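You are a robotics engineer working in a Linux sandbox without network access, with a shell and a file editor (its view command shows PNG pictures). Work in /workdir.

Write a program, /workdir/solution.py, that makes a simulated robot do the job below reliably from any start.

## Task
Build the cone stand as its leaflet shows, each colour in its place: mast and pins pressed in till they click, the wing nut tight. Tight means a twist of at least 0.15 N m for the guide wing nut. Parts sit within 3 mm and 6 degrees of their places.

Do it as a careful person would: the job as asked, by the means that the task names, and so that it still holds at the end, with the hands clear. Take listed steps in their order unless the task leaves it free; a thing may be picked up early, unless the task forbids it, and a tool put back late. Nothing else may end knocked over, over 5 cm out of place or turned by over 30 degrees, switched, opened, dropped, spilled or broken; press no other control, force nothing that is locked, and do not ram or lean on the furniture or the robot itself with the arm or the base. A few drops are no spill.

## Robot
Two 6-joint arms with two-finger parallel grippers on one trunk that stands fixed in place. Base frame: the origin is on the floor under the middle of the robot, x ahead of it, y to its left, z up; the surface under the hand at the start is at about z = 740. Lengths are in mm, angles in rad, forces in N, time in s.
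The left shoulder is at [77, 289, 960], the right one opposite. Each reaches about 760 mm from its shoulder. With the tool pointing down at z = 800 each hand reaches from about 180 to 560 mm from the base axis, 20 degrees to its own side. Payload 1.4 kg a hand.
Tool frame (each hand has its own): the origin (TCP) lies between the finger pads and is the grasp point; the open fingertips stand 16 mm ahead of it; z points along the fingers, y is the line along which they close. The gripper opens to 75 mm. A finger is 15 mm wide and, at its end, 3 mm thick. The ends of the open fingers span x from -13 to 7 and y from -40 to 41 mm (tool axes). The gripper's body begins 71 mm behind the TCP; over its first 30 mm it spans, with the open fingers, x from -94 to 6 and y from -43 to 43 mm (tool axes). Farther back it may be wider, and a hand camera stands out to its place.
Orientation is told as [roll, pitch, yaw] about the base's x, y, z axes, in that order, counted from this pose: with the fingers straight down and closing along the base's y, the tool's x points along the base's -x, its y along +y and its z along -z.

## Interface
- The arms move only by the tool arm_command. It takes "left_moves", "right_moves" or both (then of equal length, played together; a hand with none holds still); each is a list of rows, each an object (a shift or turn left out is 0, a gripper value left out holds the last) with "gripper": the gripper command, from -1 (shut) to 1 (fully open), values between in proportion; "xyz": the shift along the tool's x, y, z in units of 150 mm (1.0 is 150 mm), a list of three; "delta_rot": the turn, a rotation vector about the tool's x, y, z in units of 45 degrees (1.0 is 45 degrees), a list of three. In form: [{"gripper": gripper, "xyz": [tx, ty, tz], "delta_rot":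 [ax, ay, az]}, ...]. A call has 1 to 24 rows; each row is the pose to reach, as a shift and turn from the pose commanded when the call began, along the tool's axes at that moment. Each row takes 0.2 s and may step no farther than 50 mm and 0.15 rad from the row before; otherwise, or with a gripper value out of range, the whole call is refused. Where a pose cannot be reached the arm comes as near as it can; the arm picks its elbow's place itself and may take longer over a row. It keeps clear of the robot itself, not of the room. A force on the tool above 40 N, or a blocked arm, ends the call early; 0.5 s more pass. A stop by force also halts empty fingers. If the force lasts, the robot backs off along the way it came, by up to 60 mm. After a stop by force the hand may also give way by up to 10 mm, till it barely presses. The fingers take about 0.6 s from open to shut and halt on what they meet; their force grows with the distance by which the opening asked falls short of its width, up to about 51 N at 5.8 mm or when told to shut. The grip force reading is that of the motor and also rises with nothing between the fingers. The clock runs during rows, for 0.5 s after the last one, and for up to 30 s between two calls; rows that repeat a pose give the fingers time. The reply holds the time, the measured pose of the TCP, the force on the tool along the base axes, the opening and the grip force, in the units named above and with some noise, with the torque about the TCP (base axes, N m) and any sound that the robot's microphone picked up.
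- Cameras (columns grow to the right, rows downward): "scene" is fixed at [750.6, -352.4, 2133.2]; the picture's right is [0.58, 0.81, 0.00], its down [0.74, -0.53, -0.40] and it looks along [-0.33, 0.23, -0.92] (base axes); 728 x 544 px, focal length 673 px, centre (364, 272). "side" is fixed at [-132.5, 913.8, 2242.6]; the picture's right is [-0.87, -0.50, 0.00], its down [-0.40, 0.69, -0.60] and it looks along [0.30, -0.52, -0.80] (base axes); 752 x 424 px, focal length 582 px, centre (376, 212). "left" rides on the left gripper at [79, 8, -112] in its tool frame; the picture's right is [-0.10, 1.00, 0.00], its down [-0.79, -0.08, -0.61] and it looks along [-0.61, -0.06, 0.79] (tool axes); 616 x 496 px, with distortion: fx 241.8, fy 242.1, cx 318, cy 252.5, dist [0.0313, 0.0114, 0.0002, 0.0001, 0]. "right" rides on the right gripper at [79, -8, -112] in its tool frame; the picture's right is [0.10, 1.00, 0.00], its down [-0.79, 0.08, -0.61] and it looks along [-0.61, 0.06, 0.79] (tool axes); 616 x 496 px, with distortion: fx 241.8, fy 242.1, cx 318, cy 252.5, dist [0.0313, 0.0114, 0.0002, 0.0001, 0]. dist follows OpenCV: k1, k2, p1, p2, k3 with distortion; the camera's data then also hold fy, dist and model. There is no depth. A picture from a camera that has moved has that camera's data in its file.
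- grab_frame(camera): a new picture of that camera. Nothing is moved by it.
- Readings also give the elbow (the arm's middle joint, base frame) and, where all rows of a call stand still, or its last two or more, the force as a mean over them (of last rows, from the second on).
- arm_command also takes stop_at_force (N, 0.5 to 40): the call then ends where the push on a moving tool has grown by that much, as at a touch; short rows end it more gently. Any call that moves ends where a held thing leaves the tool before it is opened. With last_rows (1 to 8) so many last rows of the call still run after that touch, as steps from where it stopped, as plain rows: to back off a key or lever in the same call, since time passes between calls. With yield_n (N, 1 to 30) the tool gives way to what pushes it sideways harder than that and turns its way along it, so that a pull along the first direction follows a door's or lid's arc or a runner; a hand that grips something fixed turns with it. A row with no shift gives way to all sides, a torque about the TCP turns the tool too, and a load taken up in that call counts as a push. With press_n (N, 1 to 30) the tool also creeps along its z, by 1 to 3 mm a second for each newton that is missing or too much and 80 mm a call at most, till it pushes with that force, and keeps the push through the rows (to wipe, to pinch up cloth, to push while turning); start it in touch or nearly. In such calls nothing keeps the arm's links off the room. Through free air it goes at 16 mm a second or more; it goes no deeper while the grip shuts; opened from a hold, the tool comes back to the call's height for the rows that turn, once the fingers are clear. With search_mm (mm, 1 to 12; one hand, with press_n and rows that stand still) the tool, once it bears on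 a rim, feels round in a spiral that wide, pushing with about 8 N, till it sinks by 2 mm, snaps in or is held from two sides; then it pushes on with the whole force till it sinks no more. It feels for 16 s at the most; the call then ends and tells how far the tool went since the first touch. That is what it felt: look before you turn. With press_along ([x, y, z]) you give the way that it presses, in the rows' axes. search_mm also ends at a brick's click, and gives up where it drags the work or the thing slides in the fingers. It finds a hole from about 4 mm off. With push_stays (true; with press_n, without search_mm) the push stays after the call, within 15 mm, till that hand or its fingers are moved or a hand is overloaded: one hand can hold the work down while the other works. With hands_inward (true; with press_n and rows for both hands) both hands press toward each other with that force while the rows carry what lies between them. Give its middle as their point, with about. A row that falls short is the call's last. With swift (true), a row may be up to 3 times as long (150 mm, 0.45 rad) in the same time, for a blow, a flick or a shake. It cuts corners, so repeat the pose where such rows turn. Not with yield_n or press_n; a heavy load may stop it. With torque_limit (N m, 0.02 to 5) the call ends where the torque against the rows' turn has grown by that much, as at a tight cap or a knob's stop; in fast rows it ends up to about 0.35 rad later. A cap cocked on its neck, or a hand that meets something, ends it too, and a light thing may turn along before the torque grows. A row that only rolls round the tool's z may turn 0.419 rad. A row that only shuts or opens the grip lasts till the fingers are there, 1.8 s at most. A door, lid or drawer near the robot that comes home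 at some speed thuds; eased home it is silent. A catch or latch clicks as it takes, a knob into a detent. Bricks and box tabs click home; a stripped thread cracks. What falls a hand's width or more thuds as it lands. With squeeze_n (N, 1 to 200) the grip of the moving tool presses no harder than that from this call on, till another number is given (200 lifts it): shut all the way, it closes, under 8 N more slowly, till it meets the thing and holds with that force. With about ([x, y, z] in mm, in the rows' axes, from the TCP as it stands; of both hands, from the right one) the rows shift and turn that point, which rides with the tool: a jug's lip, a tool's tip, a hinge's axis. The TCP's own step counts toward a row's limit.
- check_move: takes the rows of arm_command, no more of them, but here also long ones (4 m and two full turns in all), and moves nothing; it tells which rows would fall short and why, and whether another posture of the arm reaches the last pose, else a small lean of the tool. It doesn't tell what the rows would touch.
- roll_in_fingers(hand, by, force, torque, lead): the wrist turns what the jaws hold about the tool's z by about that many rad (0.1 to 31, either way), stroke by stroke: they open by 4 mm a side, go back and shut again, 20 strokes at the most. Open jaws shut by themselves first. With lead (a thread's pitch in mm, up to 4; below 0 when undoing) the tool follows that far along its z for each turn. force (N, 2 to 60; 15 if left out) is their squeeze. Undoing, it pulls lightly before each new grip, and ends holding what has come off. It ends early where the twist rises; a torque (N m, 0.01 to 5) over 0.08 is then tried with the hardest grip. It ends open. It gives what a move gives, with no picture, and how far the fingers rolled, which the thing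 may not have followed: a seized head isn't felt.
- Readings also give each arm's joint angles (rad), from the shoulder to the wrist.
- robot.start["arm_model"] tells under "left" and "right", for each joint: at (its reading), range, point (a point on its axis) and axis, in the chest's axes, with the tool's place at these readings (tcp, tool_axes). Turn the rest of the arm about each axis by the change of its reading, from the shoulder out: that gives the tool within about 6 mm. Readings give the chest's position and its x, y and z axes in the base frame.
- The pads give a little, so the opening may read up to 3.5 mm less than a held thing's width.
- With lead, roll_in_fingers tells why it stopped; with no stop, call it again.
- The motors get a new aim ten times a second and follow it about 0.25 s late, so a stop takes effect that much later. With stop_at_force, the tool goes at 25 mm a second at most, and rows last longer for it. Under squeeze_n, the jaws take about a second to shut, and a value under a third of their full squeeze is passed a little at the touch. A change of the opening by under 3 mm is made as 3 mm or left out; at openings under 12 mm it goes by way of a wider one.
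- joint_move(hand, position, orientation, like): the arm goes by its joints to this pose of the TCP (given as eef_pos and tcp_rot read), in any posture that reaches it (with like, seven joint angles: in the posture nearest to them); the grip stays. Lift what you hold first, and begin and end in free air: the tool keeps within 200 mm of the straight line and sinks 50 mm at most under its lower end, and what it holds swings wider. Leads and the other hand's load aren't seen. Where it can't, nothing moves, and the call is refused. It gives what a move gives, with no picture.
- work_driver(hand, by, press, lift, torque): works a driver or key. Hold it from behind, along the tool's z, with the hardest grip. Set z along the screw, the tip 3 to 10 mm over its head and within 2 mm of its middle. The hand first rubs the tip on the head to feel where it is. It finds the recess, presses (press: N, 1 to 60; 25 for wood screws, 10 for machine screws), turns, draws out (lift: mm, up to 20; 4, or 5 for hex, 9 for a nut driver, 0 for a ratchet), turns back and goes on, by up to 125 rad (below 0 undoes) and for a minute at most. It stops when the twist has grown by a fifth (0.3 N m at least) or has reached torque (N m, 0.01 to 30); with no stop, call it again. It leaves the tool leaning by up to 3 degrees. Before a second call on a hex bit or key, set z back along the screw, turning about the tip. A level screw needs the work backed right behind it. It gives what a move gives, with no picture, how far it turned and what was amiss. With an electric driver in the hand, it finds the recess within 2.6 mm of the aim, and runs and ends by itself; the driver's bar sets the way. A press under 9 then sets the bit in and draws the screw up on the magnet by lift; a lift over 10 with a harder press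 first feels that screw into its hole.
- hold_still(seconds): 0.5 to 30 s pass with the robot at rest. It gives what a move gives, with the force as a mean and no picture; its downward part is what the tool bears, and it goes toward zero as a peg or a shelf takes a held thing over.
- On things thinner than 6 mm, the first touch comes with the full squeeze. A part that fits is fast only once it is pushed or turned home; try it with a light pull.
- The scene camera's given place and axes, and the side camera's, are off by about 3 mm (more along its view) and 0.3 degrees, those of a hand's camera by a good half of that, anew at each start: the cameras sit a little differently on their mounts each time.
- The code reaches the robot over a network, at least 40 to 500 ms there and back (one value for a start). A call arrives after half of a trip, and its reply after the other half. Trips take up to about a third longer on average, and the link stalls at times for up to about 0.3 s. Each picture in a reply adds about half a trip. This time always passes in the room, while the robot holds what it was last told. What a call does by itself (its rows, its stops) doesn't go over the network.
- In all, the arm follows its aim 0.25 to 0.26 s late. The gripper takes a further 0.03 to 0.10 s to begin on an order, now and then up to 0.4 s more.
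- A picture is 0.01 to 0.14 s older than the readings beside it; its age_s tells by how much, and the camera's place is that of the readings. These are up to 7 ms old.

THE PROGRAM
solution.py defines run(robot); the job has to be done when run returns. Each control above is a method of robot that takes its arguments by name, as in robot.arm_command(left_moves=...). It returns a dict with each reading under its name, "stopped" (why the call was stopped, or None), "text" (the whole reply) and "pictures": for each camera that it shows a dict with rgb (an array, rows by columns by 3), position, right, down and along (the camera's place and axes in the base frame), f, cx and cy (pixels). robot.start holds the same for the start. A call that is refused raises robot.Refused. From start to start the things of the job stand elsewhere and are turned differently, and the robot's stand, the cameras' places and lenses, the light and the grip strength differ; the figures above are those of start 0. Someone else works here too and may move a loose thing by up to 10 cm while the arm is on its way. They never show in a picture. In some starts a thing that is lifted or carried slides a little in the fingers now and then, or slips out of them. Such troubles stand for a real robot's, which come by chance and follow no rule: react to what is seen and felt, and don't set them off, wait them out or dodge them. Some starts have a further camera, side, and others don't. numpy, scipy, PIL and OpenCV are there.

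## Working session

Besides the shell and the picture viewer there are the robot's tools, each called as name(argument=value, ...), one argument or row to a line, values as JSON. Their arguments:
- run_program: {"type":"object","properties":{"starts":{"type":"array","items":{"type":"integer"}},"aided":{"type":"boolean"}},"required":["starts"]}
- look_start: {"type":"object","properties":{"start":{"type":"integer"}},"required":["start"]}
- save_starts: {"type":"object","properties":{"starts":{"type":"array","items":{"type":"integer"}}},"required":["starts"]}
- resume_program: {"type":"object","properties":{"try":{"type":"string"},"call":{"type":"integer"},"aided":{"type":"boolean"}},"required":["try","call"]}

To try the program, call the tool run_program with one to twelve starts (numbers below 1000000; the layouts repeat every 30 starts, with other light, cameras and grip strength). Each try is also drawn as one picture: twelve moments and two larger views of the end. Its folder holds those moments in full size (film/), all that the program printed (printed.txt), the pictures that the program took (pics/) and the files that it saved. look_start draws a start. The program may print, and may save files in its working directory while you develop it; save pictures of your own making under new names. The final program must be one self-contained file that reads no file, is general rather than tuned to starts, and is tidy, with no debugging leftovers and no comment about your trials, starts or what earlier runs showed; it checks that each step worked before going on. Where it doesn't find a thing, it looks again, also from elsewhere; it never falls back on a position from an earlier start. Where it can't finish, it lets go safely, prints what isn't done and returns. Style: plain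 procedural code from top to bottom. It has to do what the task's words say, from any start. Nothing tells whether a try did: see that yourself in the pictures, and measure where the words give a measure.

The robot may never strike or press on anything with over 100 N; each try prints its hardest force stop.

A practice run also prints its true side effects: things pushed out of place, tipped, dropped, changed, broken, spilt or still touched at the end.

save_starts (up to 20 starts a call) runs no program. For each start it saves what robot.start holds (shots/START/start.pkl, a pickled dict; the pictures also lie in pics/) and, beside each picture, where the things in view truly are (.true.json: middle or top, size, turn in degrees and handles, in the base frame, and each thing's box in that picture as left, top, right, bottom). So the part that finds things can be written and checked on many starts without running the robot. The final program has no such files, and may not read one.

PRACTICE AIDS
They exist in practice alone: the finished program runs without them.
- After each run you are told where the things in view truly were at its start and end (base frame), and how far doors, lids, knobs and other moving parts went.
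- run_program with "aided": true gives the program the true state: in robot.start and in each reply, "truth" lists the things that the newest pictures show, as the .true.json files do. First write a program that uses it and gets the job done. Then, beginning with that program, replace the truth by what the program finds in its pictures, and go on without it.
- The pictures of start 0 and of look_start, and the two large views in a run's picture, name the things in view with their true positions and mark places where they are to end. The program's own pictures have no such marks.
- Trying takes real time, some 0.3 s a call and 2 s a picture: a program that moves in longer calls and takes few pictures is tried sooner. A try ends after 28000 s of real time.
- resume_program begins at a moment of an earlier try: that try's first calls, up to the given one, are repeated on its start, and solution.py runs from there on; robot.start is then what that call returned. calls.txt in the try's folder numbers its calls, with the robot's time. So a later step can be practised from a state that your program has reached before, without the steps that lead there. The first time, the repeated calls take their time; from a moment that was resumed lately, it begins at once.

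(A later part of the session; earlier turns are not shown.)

```bash
cd /workdir; cat src/g_job.py src/i_run.py
```

```text
# ---------------------------------------------------------------- picking up

def set_grip(arm, opening, rows=1, **options):
    return command(arm, np.tile(arm.q + arm.lead, (rows, 1)), opening, **options)


def grasp_pose(hold):
    """The tool's pose for this hold, and whether the fingertips are on the floor in it."""
    how, T = hold.how, pose(hold.thing)
    tool = T @ hold.pick @ how.poses[hold.grip]
    lift = floor_lift(hold.thing, T, tool, how.openings[hold.grip])
    return shift(z=lift) @ tool, lift > 1


def find_load(arm, picture):
    """Follows a load that has slid far between the fingers, or has swung about the line between their tips."""
    thing, pivot = arm.load, shift(*arm.grip_point)
    x, z = np.mgrid[-24:25:2, -24:25:2].reshape(2, -1)
    angles = np.arange(-90, 91, 3) * DEG
    tried = np.vstack([shift(x, 0, z), pivot @ turn(Y, angles) @ inverse(pivot)]) @ thing.local
    handicaps = np.r_[np.minimum(np.hypot(x, z) / 50, 0.08), 0.14 + 0 * angles]
    skins = apply(tried, thing.model.skin)
    held = ((abs(skins[..., X] + 3) < 12) & (abs(skins[..., Z]) < 16) & (abs(skins[..., Y]) > 0.4 * arm.width - 2)).any(1)
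    mark_taken(picture, ())
    scores = match([picture], thing.model, pose(arm.tool) @ tried, 1.5) - handicaps - ~held
    log('  load %.2f' % scores.max(), show(tried[scores.argmax()] @ inverse(thing.local)))
    if handicaps[scores.argmax()] and scores.max() > 0.25:
        thing.local = tried[scores.argmax()]
        loosen(thing, doubt((2, 0, 2), (0, 3, 0)), inverse(thing.local) @ pivot)


def check_load(arm, picture=None):
    """Looks where the thing sits in the fingers, in which it may have slid, and at what lies round it."""
    thing, gripped = arm.load, inverse(arm.nominal)
    picture = picture or photograph(arm.hand)[0]
    loosen(thing, doubt((0.25, 0.1, 0.25), (0.1, 0.3, 0.2)), gripped)
    quality, amount = fit([picture], [thing], trial=True).get(thing, (1, 0))
    if quality < 0.6:
        kept = thing.local
        find_load(arm, picture)
        home_in(thing, [picture], doubt((3, 0.3, 3), (1, 5, 2)), gripped)
        if np.prod(fit([picture], [thing], trial=True).get(thing, (0, 0))) < quality * amount:
            thing.local = kept
    review([picture])
    log('in hand', show(thing.local @ gripped), sig(thing, arm.tool))


def close_on(hold):
    """Reaches for the thing, keeping an eye on it, and shuts the fingers on it."""
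    thing, arm, how = hold.thing, hold.arm, hold.how
    world.work = thing
    make_way(arm)
    arm.opening = opening = how.openings[hold.grip]
    planned, on_floor = grasp_pose(hold)
    travel(arm, joints_at(arm, planned @ shift(z=-REACH_IN)), opening)
    for back in (14, 2):
        picture, = photograph(arm.hand)
        seen = review([picture])
        log('moved', show(inverse(planned) @ grasp_pose(hold)[0]), sig(thing, arm.tool))
        if thing not in seen and not thing.built:
            lose(thing, 'is not where it was')
        if np.linalg.norm(pose_step(inverse(planned) @ grasp_pose(hold)[0]) / doubt(8, 10)) > 1:
            raise Trouble(f'the {thing.kind} has moved')
        glide(arm, grasp_pose(hold)[0] @ shift(z=-back))
    settle(arm, grasp_pose(hold)[0], np.zeros(3), np.array([1.8, 1.8, how.leeway]))
    if on_floor:
        glide(arm, shift(z=-2) @ grasp_pose(hold)[0], 3, touching=True)
    arm.width, arm.nominal = how.widths[hold.grip], inverse(how.poses[hold.grip])
    arm.grip_point = np.array([0, 0, how.aheads[hold.grip]])
    log('off', show(inverse(grasp_pose(hold)[0]) @ pose(arm.tool)))
    set_grip(arm, how.pinch, squeeze_n=how.squeeze)


def draw_back(arm, opening):
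    """Opens the fingers and draws them straight back or, if the arm cannot do that, more upward."""
    set_grip(arm, opening)
    ends = shift(*(REACH_IN * unit(np.linspace(-pose(arm.tool)[:3, Z], (0, 0, 1), 4))).T) @ pose(arm.tool)
    glide(arm, ends[np.argmax(np.minimum(reach_room(arm, ends), -0.01))], 7)


def grasp(hold):
    thing, arm, how = hold.thing, hold.arm, hold.how
    close_on(hold)
    if not -4 < arm.opening - (how.pinch or arm.width) < 2.5:
        draw_back(arm, how.openings[hold.grip])
        lose(thing, 'was missed by the fingers')
    arm.load, thing.model = thing, MODELS.get('held ' + thing.kind, thing.model)
    attach(thing, arm.tool, hold.pick)
    loosen(thing, doubt((0.4, 3, 0.4), (5, 0.5, 3)), inverse(arm.nominal))
    return arm


def pick_up(hold):
    """Lifts the thing clear, and farther if it has slid down in the fingers on the way."""
    thing, arm = hold.thing, grasp(hold)
    wanted = middle_of(thing)[Z] + lift_for(thing)
    glide(arm, shift(z=lift_for(thing)) @ pose(arm.tool), 5)
    thing.perch, thing.caught = None, False
    assume(thing, arm.tool, arm.nominal, doubt((50, 0.3, 50), (0.7, 90, 1)), inverse(arm.nominal))
    check_load(arm)
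    if middle_of(thing)[Z] < wanted - 8:
        glide(arm, shift(z=wanted - middle_of(thing)[Z]) @ pose(arm.tool), 5)
        check_load(arm)


def let_go(arm):
    """Eases off, opens the fingers and draws them back."""
    push(arm, 0)
    thing, arm.load = arm.load, None
    attach(thing, None)
    thing.model = MODELS[thing.kind]
    draw_back(arm, arm.width + LET_GO)
    return thing


def lay_down(arm, T):
    travel(arm, joints_at(arm, shift(z=20) @ T @ inverse(arm.load.local)))
    check_load(arm)
    for height in (6, -1):
        glide(arm, shift(z=height) @ T @ inverse(arm.load.local), 4, touching=height < 0)
    return let_go(arm)


def hold_for_laying(arm, T):
    return present_hold(arm, T, HANDLING[arm.load.kind].alike, [shift(z=25)], 0.5)


def put_away(arm):
    """Lays the load on the first free spot that the hand can bring it to."""
    for spot in free_spots(arm.load):
        for T, *_ in resting_poses(arm.load, spot):
            hold = hold_for_laying(arm, T)
            if hold:
                return lay_down(arm, T @ hold.turn)
    raise Trouble(f'there is no place to lay the {arm.load.kind} down')


def take(seat):
    """Gets a part into a hand that can bring it to the seat, by way of the table if need be.
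    Returns the arm, and notes in the seat by which turn it suits the grip."""
    for _ in range(4):
        if not any(arm.load for arm in world.arms.values()):
            hold = plan_pick(take_stock(seat.kind), seat)
            log('PLAN', seat.kind, hold.arm.hand, hold.grip, '%.1f' % hold.cost, show(grasp_pose(hold)[0]))
            pick_up(hold)
        arm = next(arm for arm in world.arms.values() if arm.load)
        onward = present_hold(arm, seat_pose(seat), seat.turns[arm.hand], seat.moves, 0)
        if onward:
            seat.turn = onward.turn
            return arm
        plans = (plan_stop(arm.load, lambda T, _: hold_for_laying(arm, T), seat, caution) for caution in (1, 0.5, 0))
        hold, T = next(filter(None, plans), (None, None))
        if not hold:
            break
        log('STOP', show(T))
        thing = lay_down(arm, T @ hold.turn)
        thing.last_seen = middle_of(thing)
        examine(thing, thing.last_seen, 30)
    raise Trouble(f'no good grip on the {seat.kind}')


# ---------------------------------------------------------------- putting in place

def tool_over(arm, seat, height, aside=(0, 0)):
    """The tool's pose that holds its load so high over the seat."""
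    return seat_pose(seat) @ shift(*aside, height) @ seat.turn @ inverse(arm.load.local)


def tip_of(thing):
    return np.array([[0, 0, thing.model.skin[:, Z].min()]])


def offset_from(seat, thing):
    """Where the thing's lower end is, counted from where it belongs."""
    return (apply(inverse(seat_pose(seat)) @ pose(thing), tip_of(thing)) - tip_of(thing))[0]


def aim(arm, seat, height, aside=(0, 0), slack=0.8):
    settle(arm, tool_over(arm, seat, height, aside), apply(arm.load.local, tip_of(arm.load))[0], np.array([slack, slack, 2.5]))


# A soft arm slides forward as it meets something, so the tries close round a seat begin behind it.
ASIDE = np.vstack([[0, 0, 0], 1.4 * round_about(6)[[3, 4, 2, 5, 1, 0]],
                   2.8 * round_about(10)[[5, 7, 3, 6, 4, 8, 2, 9, 1, 0]]])[:, :2] - (0.6, 0)


def hover(arm, seat):
    """Brings the load over its seat, and down to just above where it enters."""
    height = HANDLING[seat.kind].entry
    make_way(arm)
    travel(arm, joints_at(arm, tool_over(arm, seat, height + 16)))
    for above, slack in ((8, 3.0), (4, HANDLING[seat.kind].slack)):
        check_load(arm)
        log('rel', offset_from(seat, arm.load), sig(arm.load, seat.parent))
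        if np.linalg.norm(offset_from(seat, arm.load)[:2]) > 25:
            raise Trouble('the stand has moved')
        aim(arm, seat, height + above, ASIDE[0], slack)
    checkpoint('above ' + arm.load.kind)


def watch(arm):
    """Has the other hand's camera look at the load's lower end from the side."""
    point = apply(pose(arm.load), tip_of(arm.load))[0]
    own = unit(pose(world.cameras[arm.hand])[:3, 3] - point)
    picture = look_at(world.arms[OTHER[arm.hand]], point, 150, [own], steep=0.4)
    if picture:
        check_load(arm, picture)


def sink(arm, seat, aside, force, bottom=-1.0):
    """Slides the load down as far as a push of this force takes it. Returns its height over the seat."""
    height, drift = offset_from(seat, arm.load)[Z], aside
    entry = HANDLING[seat.kind].entry
    drop = max(height - entry, 1.5) + 2.5
    while height > bottom:
        drop = min(height - bottom + 3, drop)
        glide(arm, tool_over(arm, seat, height - drop, aside + np.clip((drift - aside) / 2, -1, 1)), 4, touching=True)
        free = height - offset_from(seat, arm.load)[Z] > 0.6 * drop
        if not free:
            push(arm, force, 1)
        if not free and force > 5:
            push(arm, 0)
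        before, (*drift, height) = height, offset_from(seat, arm.load)
        drop = 5 if height > entry - 4 else 15 if free and height > 25 else 10
        log('   sink', np.r_[drift, height])
        if before - height < 2:
            break
    return height


def lower(arm, seat, enough, force=3.0, bottom=-1.0):
    """Lowers the load to its seat. Where it catches, it is lifted a little and tried again close by."""
    droop = arm.droop
    height = sink(arm, seat, ASIDE[0], force, bottom)
    for count, aside in enumerate(ASIDE):
        set_droop(arm, droop)
        if height < enough:
            return make_way(arm)
        glide(arm, shift(z=5) @ pose(arm.tool), 4, touching=True)
        if count in (0, 7):
            loosen(seat.parent, doubt(0, (0.7, 0.7, 0)) * (seat.parent is not world.base))
            watch(arm)
            log('rel', offset_from(seat, arm.load), sig(arm.load, seat.parent))
        aim(arm, seat, offset_from(seat, arm.load)[Z], aside, 0.6)
        height = sink(arm, seat, aside, force, bottom)
    draw_out(arm, seat)
    raise Trouble(f'the {seat.kind} does not go into its place')


def draw_out(arm, seat):
    glide(arm, shift(z=HANDLING[seat.kind].entry + 12 - offset_from(seat, arm.load)[Z]) @ pose(arm.tool), 5)


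def find_caught(thing, seat, pictures):
    """Looks for a part that has caught somewhere over its seat, so that it can be taken off again."""
    heights = np.repeat(np.arange(2, HANDLING[seat.kind].entry + 8, 2.0), 150)
    steps = world.random.normal(size=(len(heights), 6)) * doubt((2, 2, 1), (10, 10, 0))
    tried = shift(z=heights) @ seat.local @ step_pose(steps)
    for picture in pictures:
        mark_taken(picture, ())
    put(thing, tried[match(pictures, thing.model, pose(seat.parent) @ tried, 2).argmax()], doubt(1, 3), seat.parent)
    score = home_in(thing, pictures, doubt(1.5, (5, 5, 1)))
    quality, amount = fit(pictures[-1:], [thing]).get(thing, (0, 0))
    log('CAUGHT?', '%.2f/%.0f' % (quality, amount), show(inverse(seat_pose(seat)) @ pose(thing)))
    attach(thing, None)
    thing.caught = score > 0.25 and quality > 0.53 and amount > 20
    return thing.caught


def confirm(arm, thing, seat, clicked=False):
    """Checks that the thing has come to rest in its seat: by its edges in one picture, or else by its colour in several.
    From then on it is a landmark."""
    sigmas = doubt((0.4, 0.4, 0.5), 1) if clicked else doubt((2, 2, 4), 0.7) if seat.kind in CONE_COLOURS else doubt((0.6, 0.6, 4), 1.5)
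    pictures, colours, clear_view = [], [], False
    for steep in (None, 0.8, 0.5):
        put(thing, seat.local, sigmas, seat.parent)
        picture = look_from_near(middle_of(thing), 170, steep=steep) if steep else photograph(arm.hand)[0]
        if not picture:
            continue
        mark_taken(picture, ())
        pictures.append(picture)
        colours.append(colour_match(picture, thing.model, pose(thing)[None])[0])
        home_in(thing, [picture], sigmas)
        quality, amount = fit([picture]).get(thing, (0, 0))
        log('CONFIRM', thing.kind, '%.2f/%.0f %.2f' % (quality, amount, colours[-1]), show(inverse(seat_pose(seat)) @ pose(thing)), sig(thing, seat.parent))
        if quality > 0.53 and amount > 20 and np.linalg.norm(offset_from(seat, thing)) < 5:
            break
        clear_view |= amount > 60
    else:
        if (clear_view or np.mean(colours) < -0.1) and not clicked:
            if find_caught(thing, seat, pictures):
                raise Trouble(f'the {seat.kind} has caught on its way down')
            lose(thing, 'has not come to rest in its place')
        put(thing, seat.local, sigmas, seat.parent)
    thing.built, thing.perch = True, None
    return thing


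def after_slip(seat):
    """Looks after a part that has left the fingers over its seat. Returns the part if it has slid into place."""
    (arm, thing), world.slip = world.slip, None
    if np.linalg.norm((thing.last_seen - seat_pose(seat)[:3, 3])[:2]) > 20:
        return None
    draw_back(arm, arm.width + LET_GO)
    if thing.kind in ('mast', 'pin', 'nut'):
        thing.perch = Record(parent=seat.parent, local=shift(z=5) @ seat.local @ seat.turn)
        return None
    return confirm(arm, thing, seat)


# ---------------------------------------------------------------- the steps

def press_home(arm, seat, clicks):
    """Presses ever harder till one more click is heard."""
    for force in (13, 17, 21, 25, 29, 33):
        if world.clicks > clicks or push(arm, force)['stopped']:
            break
        if world.clicks == clicks and offset_from(seat, arm.load)[Z] < -13:
            push(arm, 0)
            draw_out(arm, seat)
            check_load(arm)
            raise Trouble(f'the {seat.kind} has given way in the fingers')


def press_in(seat):
    """Mast and pins. One that does not click is left standing in its socket, and pressed again with a fresh grip."""
    arm = take(seat)
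    hover(arm, seat)
    clicks = world.clicks
    lower(arm, seat, 0.72 * HANDLING[seat.kind].entry, 8, 5)
    for count in range(3):
        press_home(arm, seat, clicks)
        thing = let_go(arm)
        if world.clicks > clicks:
            return confirm(arm, thing, seat, clicked=True)
        checkpoint('no click')
        thing.perch = Record(parent=seat.parent, local=shift(z=5) @ seat.local)
        put_on_perch(thing)
        if count < 2:
            arm = grasp(plan_pick([thing], seat))
            world.variety += 0.4
    raise Trouble(f'the {seat.kind} does not click')


def slip_on(seat):
    """Parts that only have to be slid down to their seat."""
    how = HANDLING[seat.kind]
    low = make_seat(seat.kind, seat.parent, shift(z=how.short) @ seat.local)
    arm = take(low)
    hover(arm, low)
    if how.short:
        glide(arm, tool_over(arm, low, 11), 8)
        check_load(arm)
        aim(arm, low, 8, ASIDE[0])
    elif how is SPOOL:
        lower(arm, low, how.enough, bottom=13)
        check_load(arm)
        aim(arm, low, 5)
    lower(arm, low, how.enough, bottom=1 if how is SPOOL else -1)
    thing = confirm(arm, let_go(arm), seat)
    if how is SPOOL and world.variety < 1 and np.linalg.norm((middle_of(thing) - middle_of(seat.parent))[:2]) > 2.4:
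        attach(thing, None)
        thing.built, thing.caught = False, True
        raise Trouble(f'the {seat.kind} cone stands off the middle')
    return thing


def slide_collar(seat):
    """The hand can only follow the collar down the mast if it leans well back. So it lets the collar turn in a light grip."""
    collar = next(thing for thing in world.things if thing.kind == 'collar')
    leaning = np.array([hold[0] for hold in grips([(0, 0, 9)], range(56, 80, 2), 10, 26, 0)])
    top = make_seat('collar', seat.parent, shift(z=COLLAR_SLIDE) @ seat.local)

    def way_down(arm, T, spin, stop):
        """The leaning grip with the most room from the top of the mast to so high over the seat, or None."""
        costs = holds_at(arm, collar, T @ shift(z=stop), spin[None], shift(z=np.linspace(20, COLLAR_SLIDE - stop, 5)),
                         leaning, np.full(len(leaning), 26 + LET_GO), 0.5).costs
        return leaning[costs.argmin()] if np.isfinite(costs.min()) else None

    for stop in (0, 15, 30, 60):
        top.turns = {hand: np.array([spin for spin in spins(4) if way_down(arm, seat_pose(seat), spin, stop) is not None])
                     for hand, arm in world.arms.items()}
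        if any(np.isfinite(holds.costs).any() for holds in seat_holds(collar, top, 0.5).values()):
            break
    arm = take(top)
    hover(arm, top)
    lower(arm, top, 8, 5)
    low = make_seat('collar', seat.parent, shift(z=stop) @ seat.local)
    low.turn = top.turn
    grip = way_down(arm, seat_pose(seat), low.turn, stop)
    if grip is None:
        draw_out(arm, top)
        raise Trouble('no room to lead the collar down')
    log('stop', stop, 'grip', show(grip), 'had', show(inverse(collar.local)))
    set_grip(arm, 0, squeeze_n=4)
    pivot = shift(*arm.grip_point)
    lean = pose_step(collar.local @ grip)[4]
    glide(arm, pose(arm.tool) @ pivot @ turn(Y, lean) @ inverse(pivot), 5, touching=True)
    collar.local, arm.nominal = pivot @ turn(Y, -lean) @ inverse(pivot) @ collar.local, inverse(grip)
    loosen(collar, doubt((1.5, 0, 1.5), (0, 3, 0)), grip)
    check_load(arm)
    log('rel', offset_from(low, collar))
    checkpoint('pivoted')
    lower(arm, low, 25)
    return confirm(arm, let_go(arm), seat)


COLLAR_SLIDE = 156.0


# ---------------------------------------------------------------- the job

def do(step, kind, parent, x, y, z):
    """Carries out a step and returns the part. After a mishap it begins anew, with more and more variety in the choice of grips."""
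    seat, world.shyness = make_seat(kind, parent, shift(x, y, z)), 0.0
    for attempt in range(8):
        world.variety = 0.4 * attempt
        try:
            return (world.slip and after_slip(seat)) or step(seat)
        except Trouble as trouble:
            print(f'{kind}: {trouble}')
            log('TROUBLE', trouble)
            checkpoint('trouble')
    raise Trouble(f'the {kind} is not in its place')


def build():
    base = world.base
    mast = do(press_in, 'mast', base, 75, 0, 11)
    do(slide_collar, 'collar', mast, 0, 0, 34)
    pins = [do(press_in, 'pin', base, 0, y, 20) for y in PIN_PLACES]
    for kinds, height in ((('dish',) * 3, 8), (('pad',) * 3, 11), (('holder',) * 3, 24), (CONE_COLOURS, 17)):
        for kind, pin in zip(kinds, pins):
            do(slip_on, kind, pin, 0, 0, height)
    do(slip_on, 'guide', mast, 0, 0, MAST_LENGTH)
    do(slip_on, 'washer', mast, 0, 0, MAST_LENGTH + 12)
    do(screw_on, 'nut', mast, 0, 0, MAST_LENGTH + 14)


def run(robot):
    set_up(robot)
    try:
        survey()
        build()
        print('The cone stand is built.')
    except Trouble as trouble:
        print(f'Not done: {trouble}, and the steps after it are left out.')
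    for arm in sorted(world.arms.values(), key=lambda arm: arm.load is None):
        try:
            if arm.load:
                put_away(arm)
            fold(arm)
        except Trouble as trouble:
            print(f'The {arm.hand} hand is not clear: {trouble}.')
```

```bash
cd /workdir; cat src/h_nut.py; cat dev/w.py dev/job.py dev/mk.py dev/tr.sh dev/rp.py
```

```text
# ---------------------------------------------------------------- the wing nut
# No hand can stand upright over the stud, so the hand leans and swings round it, a quarter of a turn at a time.

THREAD = 1.0
ROUND_WINGS = 48.0
SNUG, TIGHT = 0.28, 0.42  # N m as read, the friction of the joints included
STEM = handling(grips([(-48, 0, 4), (-34, 0, 4)], STEEP, 9, 12, 8, best=40)
                + grips([(-75, -60, 4), (-75, 60, 4)], STEEP, 9, 14, 8, yaws=(90, 270), best=40, cost=0.3), spins(1), 200, 0, 0)


def about_stud(seat, tool, angles):
    """The tool's poses as it turns about the stud."""
    return seat_pose(seat) @ turn(Z, angles) @ inverse(seat_pose(seat)) @ tool


def start_thread(seat):
    """Sets the nut on the stud and turns it in as far as the wrist goes. A light pull tells whether the thread has taken."""
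    seat.turns = dict.fromkeys(SIDE, spins(36))
    seat.moves = [shift(z=8), shift(z=21), turn(Z, -20 * DEG) @ shift(z=5), turn(Z, -40 * DEG) @ shift(z=5)]
    arm = take(seat)
    hover(arm, seat)
    watch(arm)
    make_way(arm)
    for aside in ASIDE:
        aim(arm, seat, 11, aside, 0.6)
        checkpoint('aimed')
        sink(arm, seat, aside, 3, 5)
        tools = about_stud(seat, pose(arm.tool), -np.arange(0, 91, 5) * DEG)
        tools = tools[np.cumprod(reach_room(arm, tools) > 0.02) > 0]
        tools = tools[np.cumprod(hand_gaps(arm, tools, arm.opening, (arm.load, *known('washer', 'mast'))) > 0) > 0]
        if len(tools):
            play(arm, joints_at(arm, tools), touching=True, force=3)
        push(arm, 0)
        low = offset_from(seat, arm.load)
        glide(arm, shift(z=7) @ pose(arm.tool), 3, touching=True)
        log('PULL', 5 * len(tools), low, offset_from(seat, arm.load))
        if offset_from(seat, arm.load)[Z] < low[Z] + 3.5:
            arm.load.built = True
            attach(let_go(arm), seat.parent)
            return
    raise Trouble('the nut does not take the thread')


def turning_tools(seat, pitch, yaws):
    """The tool's poses with the fingers on both sides of the nut, and their lower corners just over the washer."""
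    return shift(*seat_pose(seat)[:3, 3]) @ turn(Z, yaws) @ tool_pose((8, 0, 2.5), 0, pitch) @ shift(-6, 0, -16)


def plan_strokes(nut, seat):
    """The arm and pitch for the longest stroke, up to a quarter of a turn, and the yaws along it."""
    yaws, plans = np.arange(120, -121, -5) * DEG, []
    for arm in world.arms.values():
        for pitch in np.arange(35, 71, 2.5) * DEG:
            tools = turning_tools(seat, pitch, yaws)
            room = reach_room(arm, tools)
            gaps = np.zeros(len(yaws))
            if (room > 0.02).any():
                gaps[room > 0.02] = hand_gaps(arm, tools[room > 0.02], ROUND_WINGS, (nut,), other=False)
            costs = np.where(gaps > 0, 0.08 / (abs(room) + 0.03) + 2 / (abs(gaps) + 2), np.inf)
            plans += [(costs[i:i + count].max() + (19 - count) / 2 + abs(pitch - 0.9) + world.variety * world.random.random(),
                       arm, pitch, yaws[i:i + count]) for count in range(9, 20) for i in range(len(yaws) - count)]
    cost, arm, pitch, yaws = min(plans, key=lambda plan: plan[0])
    if np.isinf(cost):
        raise Trouble('no hand gets round the nut')
    log('STROKES', arm.hand, '%.2f' % cost, pitch / DEG, yaws[[0, -1]] / DEG)
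    return arm, pitch, yaws


def yaw_of(arm):
    across = pose(arm.tool)[:3, Y]
    return np.arctan2(-across[X], across[Y])


def twist_on(arm, seat):
    """The torque with which the nut holds the hand back."""
    return (arm.moment + np.cross((pose(arm.tool) - seat_pose(seat))[:3, 3] / 1000, arm.force))[Z]


def release_nut(arm):
    """Fingers that have met over the hub are lifted out from between the wings before they open."""
    if arm.opening < 1.5:
        glide(arm, shift(z=18) @ pose(arm.tool), 6)
    set_grip(arm, ROUND_WINGS)


def grip_nut(arm, tool, squeeze):
    """Returns whether the fingers have found the nut, if need be a little lower down."""
    for drop in (0, 1.5, 3):
        settle(arm, shift(z=-drop) @ tool, np.zeros(3), np.array([2.5, 2.5, 1.3]), 3)
        set_grip(arm, 0, squeeze_n=squeeze)
        if arm.opening > 1.5:
            return True
        release_nut(arm)
    return False


def tighten(arm, seat, tool_at, last, enough):
    """Turns on little by little, in the hardest grip, as long as the nut is stiff. Returns whether it is tight."""
    set_grip(arm, 0, squeeze_n=200)
    twists = [0.0]
    for yaw in np.arange(yaw_of(arm) - DEG, last - 3 * DEG, -1.5 * DEG):
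        play(arm, joints_at(arm, tool_at(np.array([yaw, yaw]))), touching=True)
        twists.append(twist_on(arm, seat))
        log('   twist %.2f at %.1f of %.1f w %.1f' % (twists[-1], yaw_of(arm) / DEG, yaw / DEG, arm.opening))
        if np.mean(twists[-2:]) > enough:
            return True
        if len(twists) > 5 and np.mean(twists[-3:]) < 0.17:
            break
    return False


def stroke(arm, seat, tool_at, last, firm, enough):
    """Turns the nut to the last yaw, more slowly in a firm grip, or till it is tight. Returns whether it is."""
    for _ in range(8):
        if yaw_of(arm) < last + 4 * DEG or arm.opening < 1.5:
            break
        yaws = np.unique(np.maximum(yaw_of(arm) - (2 if firm else 5) * DEG * np.arange(1, 20), last))[::-1]
        reply = play(arm, joints_at(arm, tool_at(np.r_[yaws, yaws[-1]])), touching=True, torque_limit=0.18)
        log('   stroke w %.1f twist %.2f at %.0f of %.0f' % (arm.opening, twist_on(arm, seat), yaw_of(arm) / DEG, last / DEG), firm, reply['stopped'])
        if 'torque grew' in reply['text'] or twist_on(arm, seat) > 0.24:
            firm = True
            if tighten(arm, seat, tool_at, last, enough):
                return True
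    return False


def find_on_stud(nut, seat, picture):
    """Finds how high the nut stands and how it is turned."""
    tried = (shift(z=np.arange(0, 9, 0.5))[:, None] @ turn(Z, np.arange(0, 180, 6) * DEG)).reshape(-1, 4, 4)
    mark_taken(picture, ())
    scores = edge_match(picture, nut.model, seat_pose(seat) @ tried, 1)
    put(nut, seat.local @ tried[scores.argmax()], doubt(0.5, (1, 1, 5)), seat.parent)
    log('ON STUD %.2f' % scores.max(), show(tried[scores.argmax()]))


def guide_skew(picture):
    """Follows the guide, which rises and turns under the nut. Returns how far it is turned on the base."""
    guide, = known('guide')
    loosen(guide, doubt(0, (0.5, 2, 2)))
    home_in(guide, [picture], doubt(0.1, (1, 3, 4)))
    fit([picture], [thing for thing in known() if thing.kind != 'nut'])
    log('GUIDE', show(inverse(pose(world.base)) @ pose(guide)), sig(guide, world.base))
    return pose_step(inverse(pose(world.base)) @ pose(guide))[5]


def straighten(seat):
    """Turns the guide back till its bar lies along the row of cones."""
    guide, = known('guide')
    for caution in (1, 0.5, 0):
        holds = {hand: holds_at(arm, guide, pose(guide), STEM.picks, [shift(z=5)], STEM.poses, STEM.openings, caution)
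                 for hand, arm in world.arms.items()}
        hold = best_hold(guide, holds, holds, STEM)
        if hold:
            break
    else:
        raise Trouble('no hand gets to the guide')
    close_on(hold)
    start, turned = pose(hold.arm.tool), 0.0
    for _ in range(9):
        skew = guide_skew(photograph(hold.arm.hand)[0])
        if abs(skew) < 0.6 * DEG:
            break
        turned -= np.clip(skew, -2 * DEG, 2 * DEG)
        glide(hold.arm, about_stud(seat, start, turned), touching=True)
    push(hold.arm, 0)
    draw_back(hold.arm, STEM.openings[hold.grip])


def turn_down(nut, seat, enough):
    """A light grip runs the nut down, and a firm one turns it on till its twist is enough. Returns the guide's skew."""
    arm, pitch, yaws = plan_strokes(nut, seat)
    wings = np.arctan2(pose(nut)[Y, X], pose(nut)[X, X])
    first = yaws[np.argmin(np.maximum(abs(np.sin(2 * (yaws[:-3] - wings))), 0.3))]
    free_turns = offset_from(seat, nut)[Z] / THREAD - 2

    def tool_at(angles):
        return turning_tools(seat, pitch, angles)

    make_way(arm)
    arm.opening = ROUND_WINGS
    travel(arm, joints_at(arm, shift(z=28) @ tool_at(first)), ROUND_WINGS)
    review(photograph(arm.hand))
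    glide(arm, tool_at(first), 6)
    checkpoint('round')
    for count in range(60):
        if count % 2 == 0:
            guide_skew(photograph(arm.hand)[0])
        if not grip_nut(arm, tool_at(first), 12 if free_turns > 0 else 200):
            nut.built = False
            lose(nut, 'is no longer on the stud')
        tight = stroke(arm, seat, tool_at, yaws[-1], free_turns <= 0, enough)
        if tight:
            checkpoint('tight')
            push(arm, 0)
        release_nut(arm)
        if tight:
            break
        free_turns, first = free_turns - (first - yaw_of(arm)) / (2 * np.pi), yaws[0]
        play(arm, joints_at(arm, tool_at(np.r_[np.linspace(yaw_of(arm), first, 14)[1:], first])))
    picture, = photograph(arm.hand)
    skew = guide_skew(picture)
    find_on_stud(nut, seat, picture)
    glide(arm, shift(z=28) @ pose(arm.tool), 6)
    if not tight or offset_from(seat, nut)[Z] > 3:
        raise Trouble('the nut is not tight on the washer')
    return skew


def screw_on(seat):
    """The nut drags the guide round till it clamps it, so the guide is straightened once the nut is snug."""
    nut = next(thing for thing in world.things if thing.kind == 'nut')
    if not nut.built:
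        start_thread(seat)
    checkpoint('started')
    for enough in (SNUG, TIGHT, TIGHT, TIGHT):
        if abs(turn_down(nut, seat, enough)) > (2 if enough == TIGHT else 1) * DEG:
            straighten(seat)
        elif enough == TIGHT:
            return nut
    raise Trouble('the guide does not stay straight')


# ================================================================ development wrapper
import pickle, io, zlib, base64, time, traceback, os
np.set_printoptions(precision=2, suppress=True, linewidth=200)
class _P(pickle.Pickler):
    def persistent_id(s, o):
        if o is Record: return 'Record'
        if o is world.robot: return 'robot'
        if isinstance(o, Record):
            for k, m in MODELS.items():
                if o is m: return 'M' + k
    def reducer_override(s, o):
        return (Record, (), o.__dict__) if isinstance(o, Record) else NotImplemented
class _U(pickle.Unpickler):
    def persistent_load(s, i): return Record if i == 'Record' else s.robot if i == 'robot' else MODELS[i[1:]]
def dump_world():
    b = io.BytesIO(); _P(b).dump(world.__dict__); return zlib.compress(b.getvalue(), 1)
def load_world(data, robot):
    u = _U(io.BytesIO(zlib.decompress(data))); u.robot = robot; world.__dict__.clear(); world.__dict__.update(u.load())
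class _Tape:
    f = None
    def append(s, e):
        if s.f: pickle.dump(e, s.f); s.f.flush()
        if s.f and s.f.tell() > 35e6: s.k = getattr(s, 'k', 0) + 1; s.f = open(f'tape{s.k:02d}.pkl', 'wb')
DEV = Record(n=0, lines=[], tape=_Tape(), shots=True, truth=None, t0=time.process_time(), last=None, w0=time.time())
def log(*a): DEV.lines.append(f'[{DEV.n}] ' + ' '.join(str(x) for x in a))
def checkpoint(name=''):
    open(f'ck_{DEV.n:04d}.bin', 'wb').write(dump_world()); log('CHECKPOINT', name, 'cpu %.0f wall %.0f' % (time.process_time() - DEV.t0, time.time() - DEV.w0), 'MB', __import__('resource').getrusage(0).ru_maxrss // 1024); flush()
def flush():
    open('log.txt', 'w').write('\n'.join(DEV.lines) + '\n')
class Spy:
    def __init__(s, r): s.r, s.start, s.Refused = r, r.start, r.Refused
    def __getattr__(s, name):
        def call(**k):
            DEV.n += 1
            if DEV.n > getattr(DEV, 'cap', 1150): raise RuntimeError('call cap')
            try: rep = getattr(s.r, name)(**k)
            except s.Refused as e:
                log('REFUSED', name, e); DEV.tape.append((name, k, str(e))); raise
            DEV.truth = rep.get('truth', DEV.truth)
            DEV.tape.append((name, k, {a: ({c: {**p, 'rgb': cv2.imencode('.png', p['rgb'], [cv2.IMWRITE_PNG_COMPRESSION, 1])[1]} for c, p in v.items()} if a == 'pictures' else v) for a, v in rep.items()}))
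            if name != 'grab_frame' and 'left_eef_pos' in rep:
                DEV.last = rep
                for h in SIDE:
                    if h + '_moves' in k or k.get('hand') == h:
                        extra = [l for l in rep['text'].split('\n') if not l.startswith(('left_', 'right_', 'chest', 't:', 'left joints', 'right joints', 'stops so far'))]
                        log('   ', h[0], len(k.get(h + '_moves', ())), {a: (np.round(v, 2).tolist() if a != 'hand' else v) for a, v in k.items() if not a.endswith('_moves')} or '', 't', rep['t'], rep[h + '_eef_pos'], 'F', rep[h + '_ft_force'], 'M', rep[h + '_moment'], 'w', rep[h + '_width'], rep[h + '_finger_force'], *extra)
            return rep
        return call
_fit = fit
def fit(pictures, things=None, trial=False):
    v = _fit(pictures, things, trial)
    for p in pictures:
        if DEV.shots and not trial: cv2.imwrite(f'o{DEV.n:04d}_{p.name}.jpg', drawn(p, 1.5), [cv2.IMWRITE_JPEG_QUALITY, 85])
        if not getattr(DEV, 'keep', 0): p.sights = []
    if trial: return v
    log('  fit', '+'.join(p.name for p in pictures), ' '.join(f'{t.kind[:4]}:{q:.2f}/{a:.0f}' for t, (q, a) in v.items() if t.kind != 'finger' and (q < 0.55 or things is not None or t is getattr(world, 'work', None))))
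    return v
def dev_main(robot, body, saved=None):
    spy = Spy(robot); DEV.tape.f = open('tape.pkl', 'wb'); DEV.tape.append((robot.start, saved, []))
    try:
        if saved:
            DEV.n = saved[0]; load_world(base64.b64decode(saved[1]), spy)
        body(spy)
    except Exception:
        tb = traceback.format_exc(); print(tb[-700:]); log(tb)
    try: checkpoint('end')
    except Exception: flush()
def list_things():
    for t in world.things: log(t.kind, None if t.local is None else show(pose(t)), sig(t, world.base) if t.local is not None else '')
_do,_set_up,_survey=do,set_up,survey
def do(*s):
    DEV.k+=1
    if DEV.k<=len(world.done): return world.done[DEV.k-1]
    log('STEP',s[1]); r=_do(*s); world.done.append(r); checkpoint('done '+s[1]); return r
def set_up(robot):
    if not hasattr(world,'base'): _set_up(robot)
def survey():
    if not hasattr(world,'done'): _survey(); world.done=[]; checkpoint('survey')
def body(robot):
    DEV.k=0; DEV.cap=1500; real_run(robot)
"""mk.py experiment.py [checkpoint.bin] -> solution.py"""
import sys,glob,base64,re
src=''.join(open(f).read() for f in sorted(glob.glob('/workdir/src/[a-z]_*.py')))
src=src.replace('\ndef run(robot)','\ndef real_run(robot)')
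out=src+'\n\n'+open('/workdir/dev/draw.py').read()+open('/workdir/dev/w.py').read()+'\n'+open(sys.argv[1]).read()
saved=None
if len(sys.argv)>2: saved=(int(re.search(r'ck_(\d+)',sys.argv[2]).group(1)),base64.b64encode(open(sys.argv[2],'rb').read()).decode())
out+=f'\nSAVED={saved!r}\n'+"def run(robot): dev_main(robot, body, SAVED) if robot.start['t']>1 or 'gather' not in globals() else dev_main(robot, gather)\n"
open('/workdir/solution.py','w').write(out); compile(out,'s','exec')
#!/bin/bash
# tr.sh run pattern before after [max]
grep -v "      off\|CHECKPOINT" /workdir/runs/$1/log.txt | grep -m ${5:-9} -B$3 -A$4 "$2" | sed 's/ t [0-9.]* / /; s/; the commanded pose.*//' | cut -c1-190
"""offline: load sources + wrapper; ck(path) restores a checkpoint; Tape replays a run"""
import sys,glob,os,pickle
g=sys.modules['__main__'].__dict__
for f in sorted(glob.glob('/workdir/src/[a-z]_*.py'))+['/workdir/dev/draw.py','/workdir/dev/w.py']:
    exec(compile(open(f).read(),f,'exec'),g)
exec('''
class Refused(Exception): pass
class Done(BaseException): pass
def untape(rep):
    if isinstance(rep,str): raise Refused(rep)
    return {**rep,'pictures':{c:{**p,'rgb':cv2.imdecode(p['rgb'],1)} for c,p in rep.get('pictures',{}).items()}}
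class Tape:
    Refused=Refused
    def __init__(s,run,at=None):
        s.start,s.saved,s.tape=__import__('tape').read_tape(run); s.first=s.saved[0] if s.saved else 0; s.i=0 if at is None else at-s.first
    def reply(s,n): return untape(s.tape[n-1-s.first][2])
    def picture(s,n):
        (name,data),=s.reply(n)['pictures'].items(); return develop(name,data)
    def __getattr__(s,name):
        def call(**k):
            if s.i>=len(s.tape) or s.tape[s.i][0]!=name: print('tape ends/diverges at',s.i+s.first+1,name); raise Done
            s.i+=1; return untape(s.tape[s.i-1][2])
        return call
def ck(path):
    run=os.path.dirname(path); n=int(path[-8:-4]); t=Tape(run,n); DEV.n=n; load_world(open(path,'rb').read(),Spy(t)); os.makedirs('/tmp/rp',exist_ok=True); os.chdir('/tmp/rp'); return t
def out(): print('\\n'.join(l[:230] for l in DEV.lines)); DEV.lines.clear()
''',g)
exec('''
class Still:
    Refused=Refused; start={}
def ck0(path): DEV.n=int(path[-8:-4]); DEV.shots=False; load_world(open(path,'rb').read(),Still())
''',g)
```

```bash
cd /workdir; ls runs/039_start94 | head -80; grep -n "TROUBLE\|STEP\|PLAN\|HUNT" runs/039_start94/log.txt | head -30; sed -n 45,70p runs/039_start94/calls.txt | cut -c1-200
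```

```text
calls.txt
ck_0020.bin
ck_0053.bin
ck_0066.bin
ck_0080.bin
ck_0094.bin
ck_0117.bin
ck_0133.bin
ck_0147.bin
ck_0149.bin
ck_0187.bin
ck_0282.bin
ck_0329.bin
ck_0427.bin
ck_0531.bin
ck_0606.bin
ck_0607.bin
film
film.png
log.txt
o0004_scene.jpg
o0007_left.jpg
o0009_left.jpg
o0011_left.jpg
o0016_right.jpg
o0018_right.jpg
o0020_right.jpg
o0021_scene.jpg
o0023_right.jpg
o0025_right.jpg
o0027_right.jpg
o0029_right.jpg
o0031_right.jpg
o0033_right.jpg
o0035_right.jpg
o0037_right.jpg
o0041_right.jpg
o0042_scene.jpg
o0045_right.jpg
o0049_right.jpg
o0068_right.jpg
o0070_right.jpg
o0082_right.jpg
o0084_right.jpg
o0095_scene.jpg
o0097_right.jpg
o0099_right.jpg
o0106_right.jpg
o0108_right.jpg
o0113_right.jpg
o0135_right.jpg
o0137_right.jpg
o0149_right.jpg
o0150_scene.jpg
o0152_right.jpg
o0156_scene.jpg
o0159_right.jpg
o0161_right.jpg
o0164_right.jpg
o0166_right.jpg
o0167_scene.jpg
o0170_scene.jpg
o0171_scene.jpg
o0175_left.jpg
o0176_left.jpg
o0176_scene.jpg
o0178_left.jpg
o0183_right.jpg
o0185_right.jpg
o0187_right.jpg
o0188_scene.jpg
o0190_right.jpg
o0192_right.jpg
o0196_scene.jpg
o0199_right.jpg
o0201_right.jpg
o0203_right.jpg
o0205_right.jpg
o0208_scene.jpg
o0209_scene.jpg
38:[20] STEP mast
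55:[33] PLAN mast right 36 2.0 [346.6 -94.6 762.9] [179.9 -29.9 -93.3]
151:[94] TROUBLE the mast does not click
154:[95] PLAN mast right 3 2.0 [ 615.9 -136.4  844.8] [178.5  60.  179. ]
241:[149] TROUBLE the mast is not where it was
244:[150] HUNT mast
265:[167] HUNT dish
282:[178] HUNT mast
294:[185] PLAN mast right 26 1.9 [ 638.9 -261.2  875.8] [169.   61.6 148.7]
298:[187] TROUBLE the mast is not where it was
301:[188] HUNT mast
323:[205] HUNT holder
336:[213] HUNT holder
351:[223] HUNT holder
362:[230] HUNT mast
414:[273] PLAN mast right 48 3.3 [ 378.7 -168.5  761.7] [174.7 -25.8  89.8]
429:[282] TROUBLE the mast was missed by the fingers
432:[283] HUNT mast
452:[299] HUNT mast
479:[320] PLAN mast right 48 2.3 [ 381.7 -166.7  763.4] [175.1 -26.3  89.4]
494:[329] TROUBLE the mast was missed by the fingers
497:[330] HUNT mast
509:[341] HUNT collar
520:[348] HUNT mast
608:[427] TROUBLE no mast is to be seen
611:[428] HUNT holder
641:[447] HUNT pad
650:[451] HUNT pad
659:[455] HUNT mast
739:[531] TROUBLE no mast is to be seen
45 122.9 s grab_frame
46 124.8 s arm_command
47 126.2 s arm_command
48 127.6 s arm_command
49 128.1 s grab_frame
50 129.8 s arm_command
51 131.2 s arm_command
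52 132.6 s arm_command
53 134.0 s arm_command
54 135.6 s arm_command
55 138.4 s arm_command
56 140.8 s arm_command
57 142.5 s arm_command
58 145.3 s arm_command
59 148.3 s arm_command
60 152.1 s arm_command
61 154.2 s arm_command
62 156.4 s arm_command
63 159.1 s arm_command
64 160.7 s arm_command
65 162.1 s arm_command
66 164.5 s arm_command
67 166.4 s arm_command
68 166.9 s grab_frame
69 169.0 s arm_command
70 169.5 s grab_frame
```

```bash
cd /workdir; sed -n 55,152p runs/039_start94/log.txt | grep -v "      off" | sed 's/ t [0-9.]* / /' | cut -c1-330
```

```text
[33] PLAN mast right 36 2.0 [346.6 -94.6 762.9] [179.9 -29.9 -93.3]
[34]     r 12  [337.8, -75.6, 794.6] F [0.8, 1.6, -0.4] M [0.0, 0.03, -0.06] w 28.1 0.1
[35]   fit right base:0.37/99 rack:0.34/407 mast:0.75/124 guid:0.35/360 dish:0.18/136
[35] moved [-0.2 -1.  -0. ] [ 0.1  0.  -0.2] [0.36 0.71 0.74 0.21 0.13 0.25]
[36]     r 4  [341.4, -86.5, 769.2] F [1.1, 1.9, 1.1] M [0.01, 0.07, -0.03] w 28.1 0.1
[37]   fit right base:0.50/60 rack:0.47/388 mast:0.86/89 guid:0.33/348 dish:0.03/63
[37] moved [-0.2 -1.3 -0.1] [ 0.1  0.  -0.2] [0.32 0.65 0.83 0.21 0.12 0.24]
[38]     r 3  [338.9, -92.8, 758.6] F [0.2, 1.6, 0.6] M [0.0, 0.05, -0.06] w 28.1 0.0
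[38] off [-0.2 -0.1 -1.1] [ 0.  -0.3 -0.1]
[39]     r 1 {'squeeze_n': 200} [339.0, -93.0, 758.8] F [-0.5, -0.6, 0.2] M [0.02, 0.07, -0.03] w 9.5 50.8
[40]     r 11  [339.4, -92.6, 802.2] F [-0.8, 0.6, -2.1] M [0.08, -0.05, -0.03] w 9.5 50.6
[41]   fit right base:0.24/122 mast:0.90/57 guid:0.40/386 dish:0.25/134 dish:0.48/11
[42] RELOCATE base 0.9957772312101475 [0.64]
[42]   fit scene base:0.89/271
[42] in hand [-0.2 -0.   1.4] [-0.   0.1  0.1] [1.56 0.39 0.99 0.19 0.6  0.75]
[43]     r 14  [472.2, -70.2, 899.2] F [4.3, 4.9, -0.2] M [0.0, 0.07, 0.06] w 9.5 51.1
[44]     r 14  [612.0, -127.3, 957.8] F [-5.5, -1.9, -1.4] M [0.0, 0.03, -0.04] w 9.5 51.3
[45]   fit right mast:0.89/57
[45] in hand [-0.2 -0.1  1.5] [-0.   0.1  0.1] [1.67 0.37 1.02 0.17 0.65 0.76]
[45] rel [-10.24  -3.43  42.86] [2.04 1.07 1.67 0.26 0.7  0.82]
[46]     r 3  [616.0, -126.3, 954.0] F [-4.6, -2.0, -1.0] M [-0.1, 0.15, 0.0] w 9.5 51.0
[47]     r 2  [616.0, -126.2, 953.9] F [-4.7, -0.5, 0.1] M [-0.08, 0.17, 0.02] w 9.5 51.4
[48]     r 2  [616.2, -126.1, 953.9] F [-4.1, -1.3, 1.4] M [-0.11, 0.33, -0.04] w 9.5 50.7
[49]   fit right mast:0.89/57
[49] in hand [-0.2 -0.1  1.5] [0.  0.1 0.1] [1.76 0.36 1.05 0.16 0.69 0.76]
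[49] rel [-2.47 -0.6  42.45] [2.14 1.09 1.74 0.25 0.74 0.82]
[50]     r 2  [616.3, -126.3, 953.4] F [-2.1, 0.3, 3.1] M [-0.14, 0.38, 0.04] w 9.5 51.7
[51]     r 2  [616.5, -125.9, 953.3] F [-1.3, 0.7, 3.1] M [-0.13, 0.52, 0.03] w 9.5 50.9
[52]     r 2  [617.0, -125.9, 953.1] F [-2.9, -0.9, 3.7] M [-0.15, 0.54, 0.04] w 9.5 51.2
[53]     r 2  [617.1, -125.9, 953.0] F [-1.9, 0.2, 4.3] M [-0.08, 0.5, -0.03] w 9.5 51.0
[53] CHECKPOINT above mast cpu 27 wall 229 MB 256
[54]     r 3  [617.6, -126.0, 952.1] F [-4.0, -1.3, 5.2] M [-0.12, 0.53, 0.01] w 9.5 51.1
[55]     r 9  [610.1, -126.3, 918.4] F [1.3, 0.1, 2.8] M [0.16, -0.34, -0.01] w 9.5 51.1
[56]     r 7  [611.2, -127.1, 921.0] F [-1.6, -0.5, 0.4] M [-0.07, 0.01, -0.01] w 9.5 51.0
[56]    sink [-16.86  -3.03   6.67]
[57]     r 4  [616.9, -127.0, 919.7] F [-4.9, -0.5, 6.3] M [-0.08, 0.58, -0.1] w 9.5 50.7
[58]     r 9  [615.5, -125.8, 916.1] F [-4.0, -0.5, 8.9] M [-0.03, 0.19, 0.0] w 9.5 51.3
[59]     r 10  [616.6, -126.6, 920.7] F [-5.4, -1.9, 3.4] M [-0.14, 0.4, -0.02] w 9.5 51.0
[59]    sink [-1.61 -1.38  6.8 ]
[60]     r 14  [614.5, -125.5, 912.0] F [-0.8, 0.6, 12.6] M [-0.02, 0.11, -0.07] w 9.5 50.9
[61]     r 6  [614.4, -124.1, 908.9] F [-4.5, -1.1, 17.9] M [-0.05, 0.11, -0.1] w 9.5 50.9
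[62]     r 6  [612.7, -123.6, 902.5] F [-2.0, -0.2, 22.9] M [-0.11, 0.14, -0.1] w 9.5 50.8
[63]     r 6  [617.0, -124.4, 918.1] F [-10.1, -3.4, 8.7] M [-0.17, 0.52, -0.16] w 9.5 50.5 stopped in row 6 (right hand): the arm was blocked; the commanded pose is now the measured one
[64]     r 3  [617.2, -124.7, 919.2] F [-9.2, -2.9, 3.1] M [-0.05, -0.18, -0.05] w 9.5 50.8
[65]     r 1  [613.5, -123.9, 907.3] F [-2.4, -0.5, 1.4] M [-0.02, -0.06, -0.04] w 18.4 0.1
[66]     r 7  [577.1, -121.9, 909.6] F [4.2, 0.8, -1.5] M [0.0, -0.02, 0.05] w 18.4 0.0
[66] CHECKPOINT no click cpu 27 wall 290 MB 256
[67]     r 3  [582.8, -125.1, 941.6] F [-1.0, 0.4, -2.8] M [-0.02, -0.08, 0.05] w 28.4 0.1
[68]   fit right mast:0.69/115
[68] moved [ 0.7 -0.2 -0.9] [ 0.5  0.1 -0. ] [1.28 0.47 0.56 0.17 0.63 0.75]
[69]     r 4  [606.3, -128.8, 935.5] F [-8.3, -2.0, -0.2] M [0.02, 0.06, -0.01] w 28.4 0.1
[70]   fit right mast:0.79/97
[70] moved [ 0.2 -0.3 -0.2] [ 0.6  0.4 -0.1] [1.22 0.37 0.53 0.13 0.57 0.74]
[71]     r 3  [617.3, -127.3, 931.5] F [-5.3, -1.6, -0.6] M [0.01, -0.06, -0.03] w 28.4 0.0
[72]     r 2  [619.0, -128.6, 927.3] F [-5.2, -0.6, -0.3] M [0.02, -0.08, -0.03] w 28.4 0.1
[72] off [ 1.2 -0.5  0.7] [-0.   0.2 -0. ]
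[73]     r 1 {'squeeze_n': 200} [619.2, -128.7, 927.0] F [-4.8, -0.9, -0.3] M [0.03, -0.16, -0.05] w 9.5 51.2
[74]     r 13  [616.4, -126.2, 919.3] F [1.7, 1.6, 10.5] M [0.07, -0.23, 0.02] w 9.5 51.2
[75]     r 6  [615.3, -124.2, 916.3] F [0.6, 0.2, 14.8] M [0.04, -0.27, 0.04] w 9.5 50.8
[76]     r 6  [613.8, -123.4, 911.6] F [-2.4, -1.5, 18.1] M [0.07, -0.39, -0.01] w 9.5 51.2
[77]     r 6  [618.1, -125.1, 925.1] F [-8.1, -2.8, 5.1] M [-0.13, 0.36, -0.05] w 9.5 51.1 stopped in row 6 (right hand): the arm was blocked; the commanded pose is now the measured one
[78]     r 3  [618.1, -125.0, 925.4] F [-8.5, -3.0, 3.3] M [-0.06, -0.03, -0.08] w 9.5 51.0
[79]     r 1  [614.6, -123.7, 915.0] F [-3.3, -1.6, -0.1] M [-0.01, -0.06, -0.01] w 18.4 0.1
[80]     r 7  [579.6, -122.2, 923.0] F [4.0, 1.7, -1.5] M [0.02, -0.05, 0.06] w 18.4 0.2
[80] CHECKPOINT no click cpu 28 wall 333 MB 256
[81]     r 2  [582.9, -127.6, 947.3] F [3.7, 1.5, 0.7] M [0.02, 0.07, 0.03] w 28.4 0.0
[82]   fit right mast:0.74/119 pin:0.44/32
[82] moved [-0.2 -0.3  0.5] [0.1 0.2 0.2] [1.26 0.46 0.53 0.16 0.62 0.73]
[83]     r 4  [605.0, -129.0, 933.6] F [-2.4, 0.0, 1.2] M [-0.07, 0.09, -0.01] w 28.4 0.0
[84]   fit right mast:0.80/96
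[84] moved [-0.8 -0.5  1.2] [0.2 0.5 0.2] [1.21 0.36 0.5  0.13 0.56 0.73]
[85]     r 3  [616.9, -129.0, 929.7] F [-6.7, -1.9, -0.4] M [-0.01, -0.1, -0.01] w 28.4 0.0
[86]     r 2  [617.6, -129.0, 927.6] F [-4.9, -1.0, -0.3] M [0.05, -0.08, 0.03] w 28.4 0.0
[86] off [ 1.8 -0.5 -0.4] [ 0.   0.3 -0.2]
[87]     r 1 {'squeeze_n': 200} [617.6, -129.3, 926.4] F [-5.9, -2.2, -0.4] M [0.04, -0.1, 0.03] w 9.2 51.2
[88]     r 13  [615.1, -126.8, 918.8] F [0.8, 0.8, 11.3] M [0.05, -0.08, 0.04] w 9.2 50.8
[89]     r 6  [614.0, -125.0, 915.5] F [-0.2, -0.3, 15.8] M [0.02, -0.28, 0.01] w 9.2 51.1
[90]     r 6  [612.1, -123.7, 911.1] F [0.0, -0.3, 19.3] M [0.0, -0.37, 0.02] w 9.2 50.9
[91]     r 6  [616.3, -125.3, 924.7] F [-7.8, -3.8, 5.6] M [-0.1, 0.33, -0.01] w 9.5 51.1 stopped in row 6 (right hand): the arm was blocked; the commanded pose is now the measured one
[92]     r 3  [616.2, -124.9, 925.1] F [-8.1, -2.8, 2.5] M [-0.07, 0.07, -0.03] w 9.2 51.3
[93]     r 1  [613.9, -125.3, 914.7] F [-5.3, -1.8, 0.4] M [-0.03, -0.1, -0.02] w 18.4 0.1
[94]     r 7  [578.3, -122.8, 921.7] F [4.5, 2.4, -0.4] M [0.0, -0.07, 0.02] w 18.4 0.1
[94] CHECKPOINT no click cpu 28 wall 375 MB 256
[94] TROUBLE the mast does not click
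[94] CHECKPOINT trouble cpu 28 wall 375 MB 256
```

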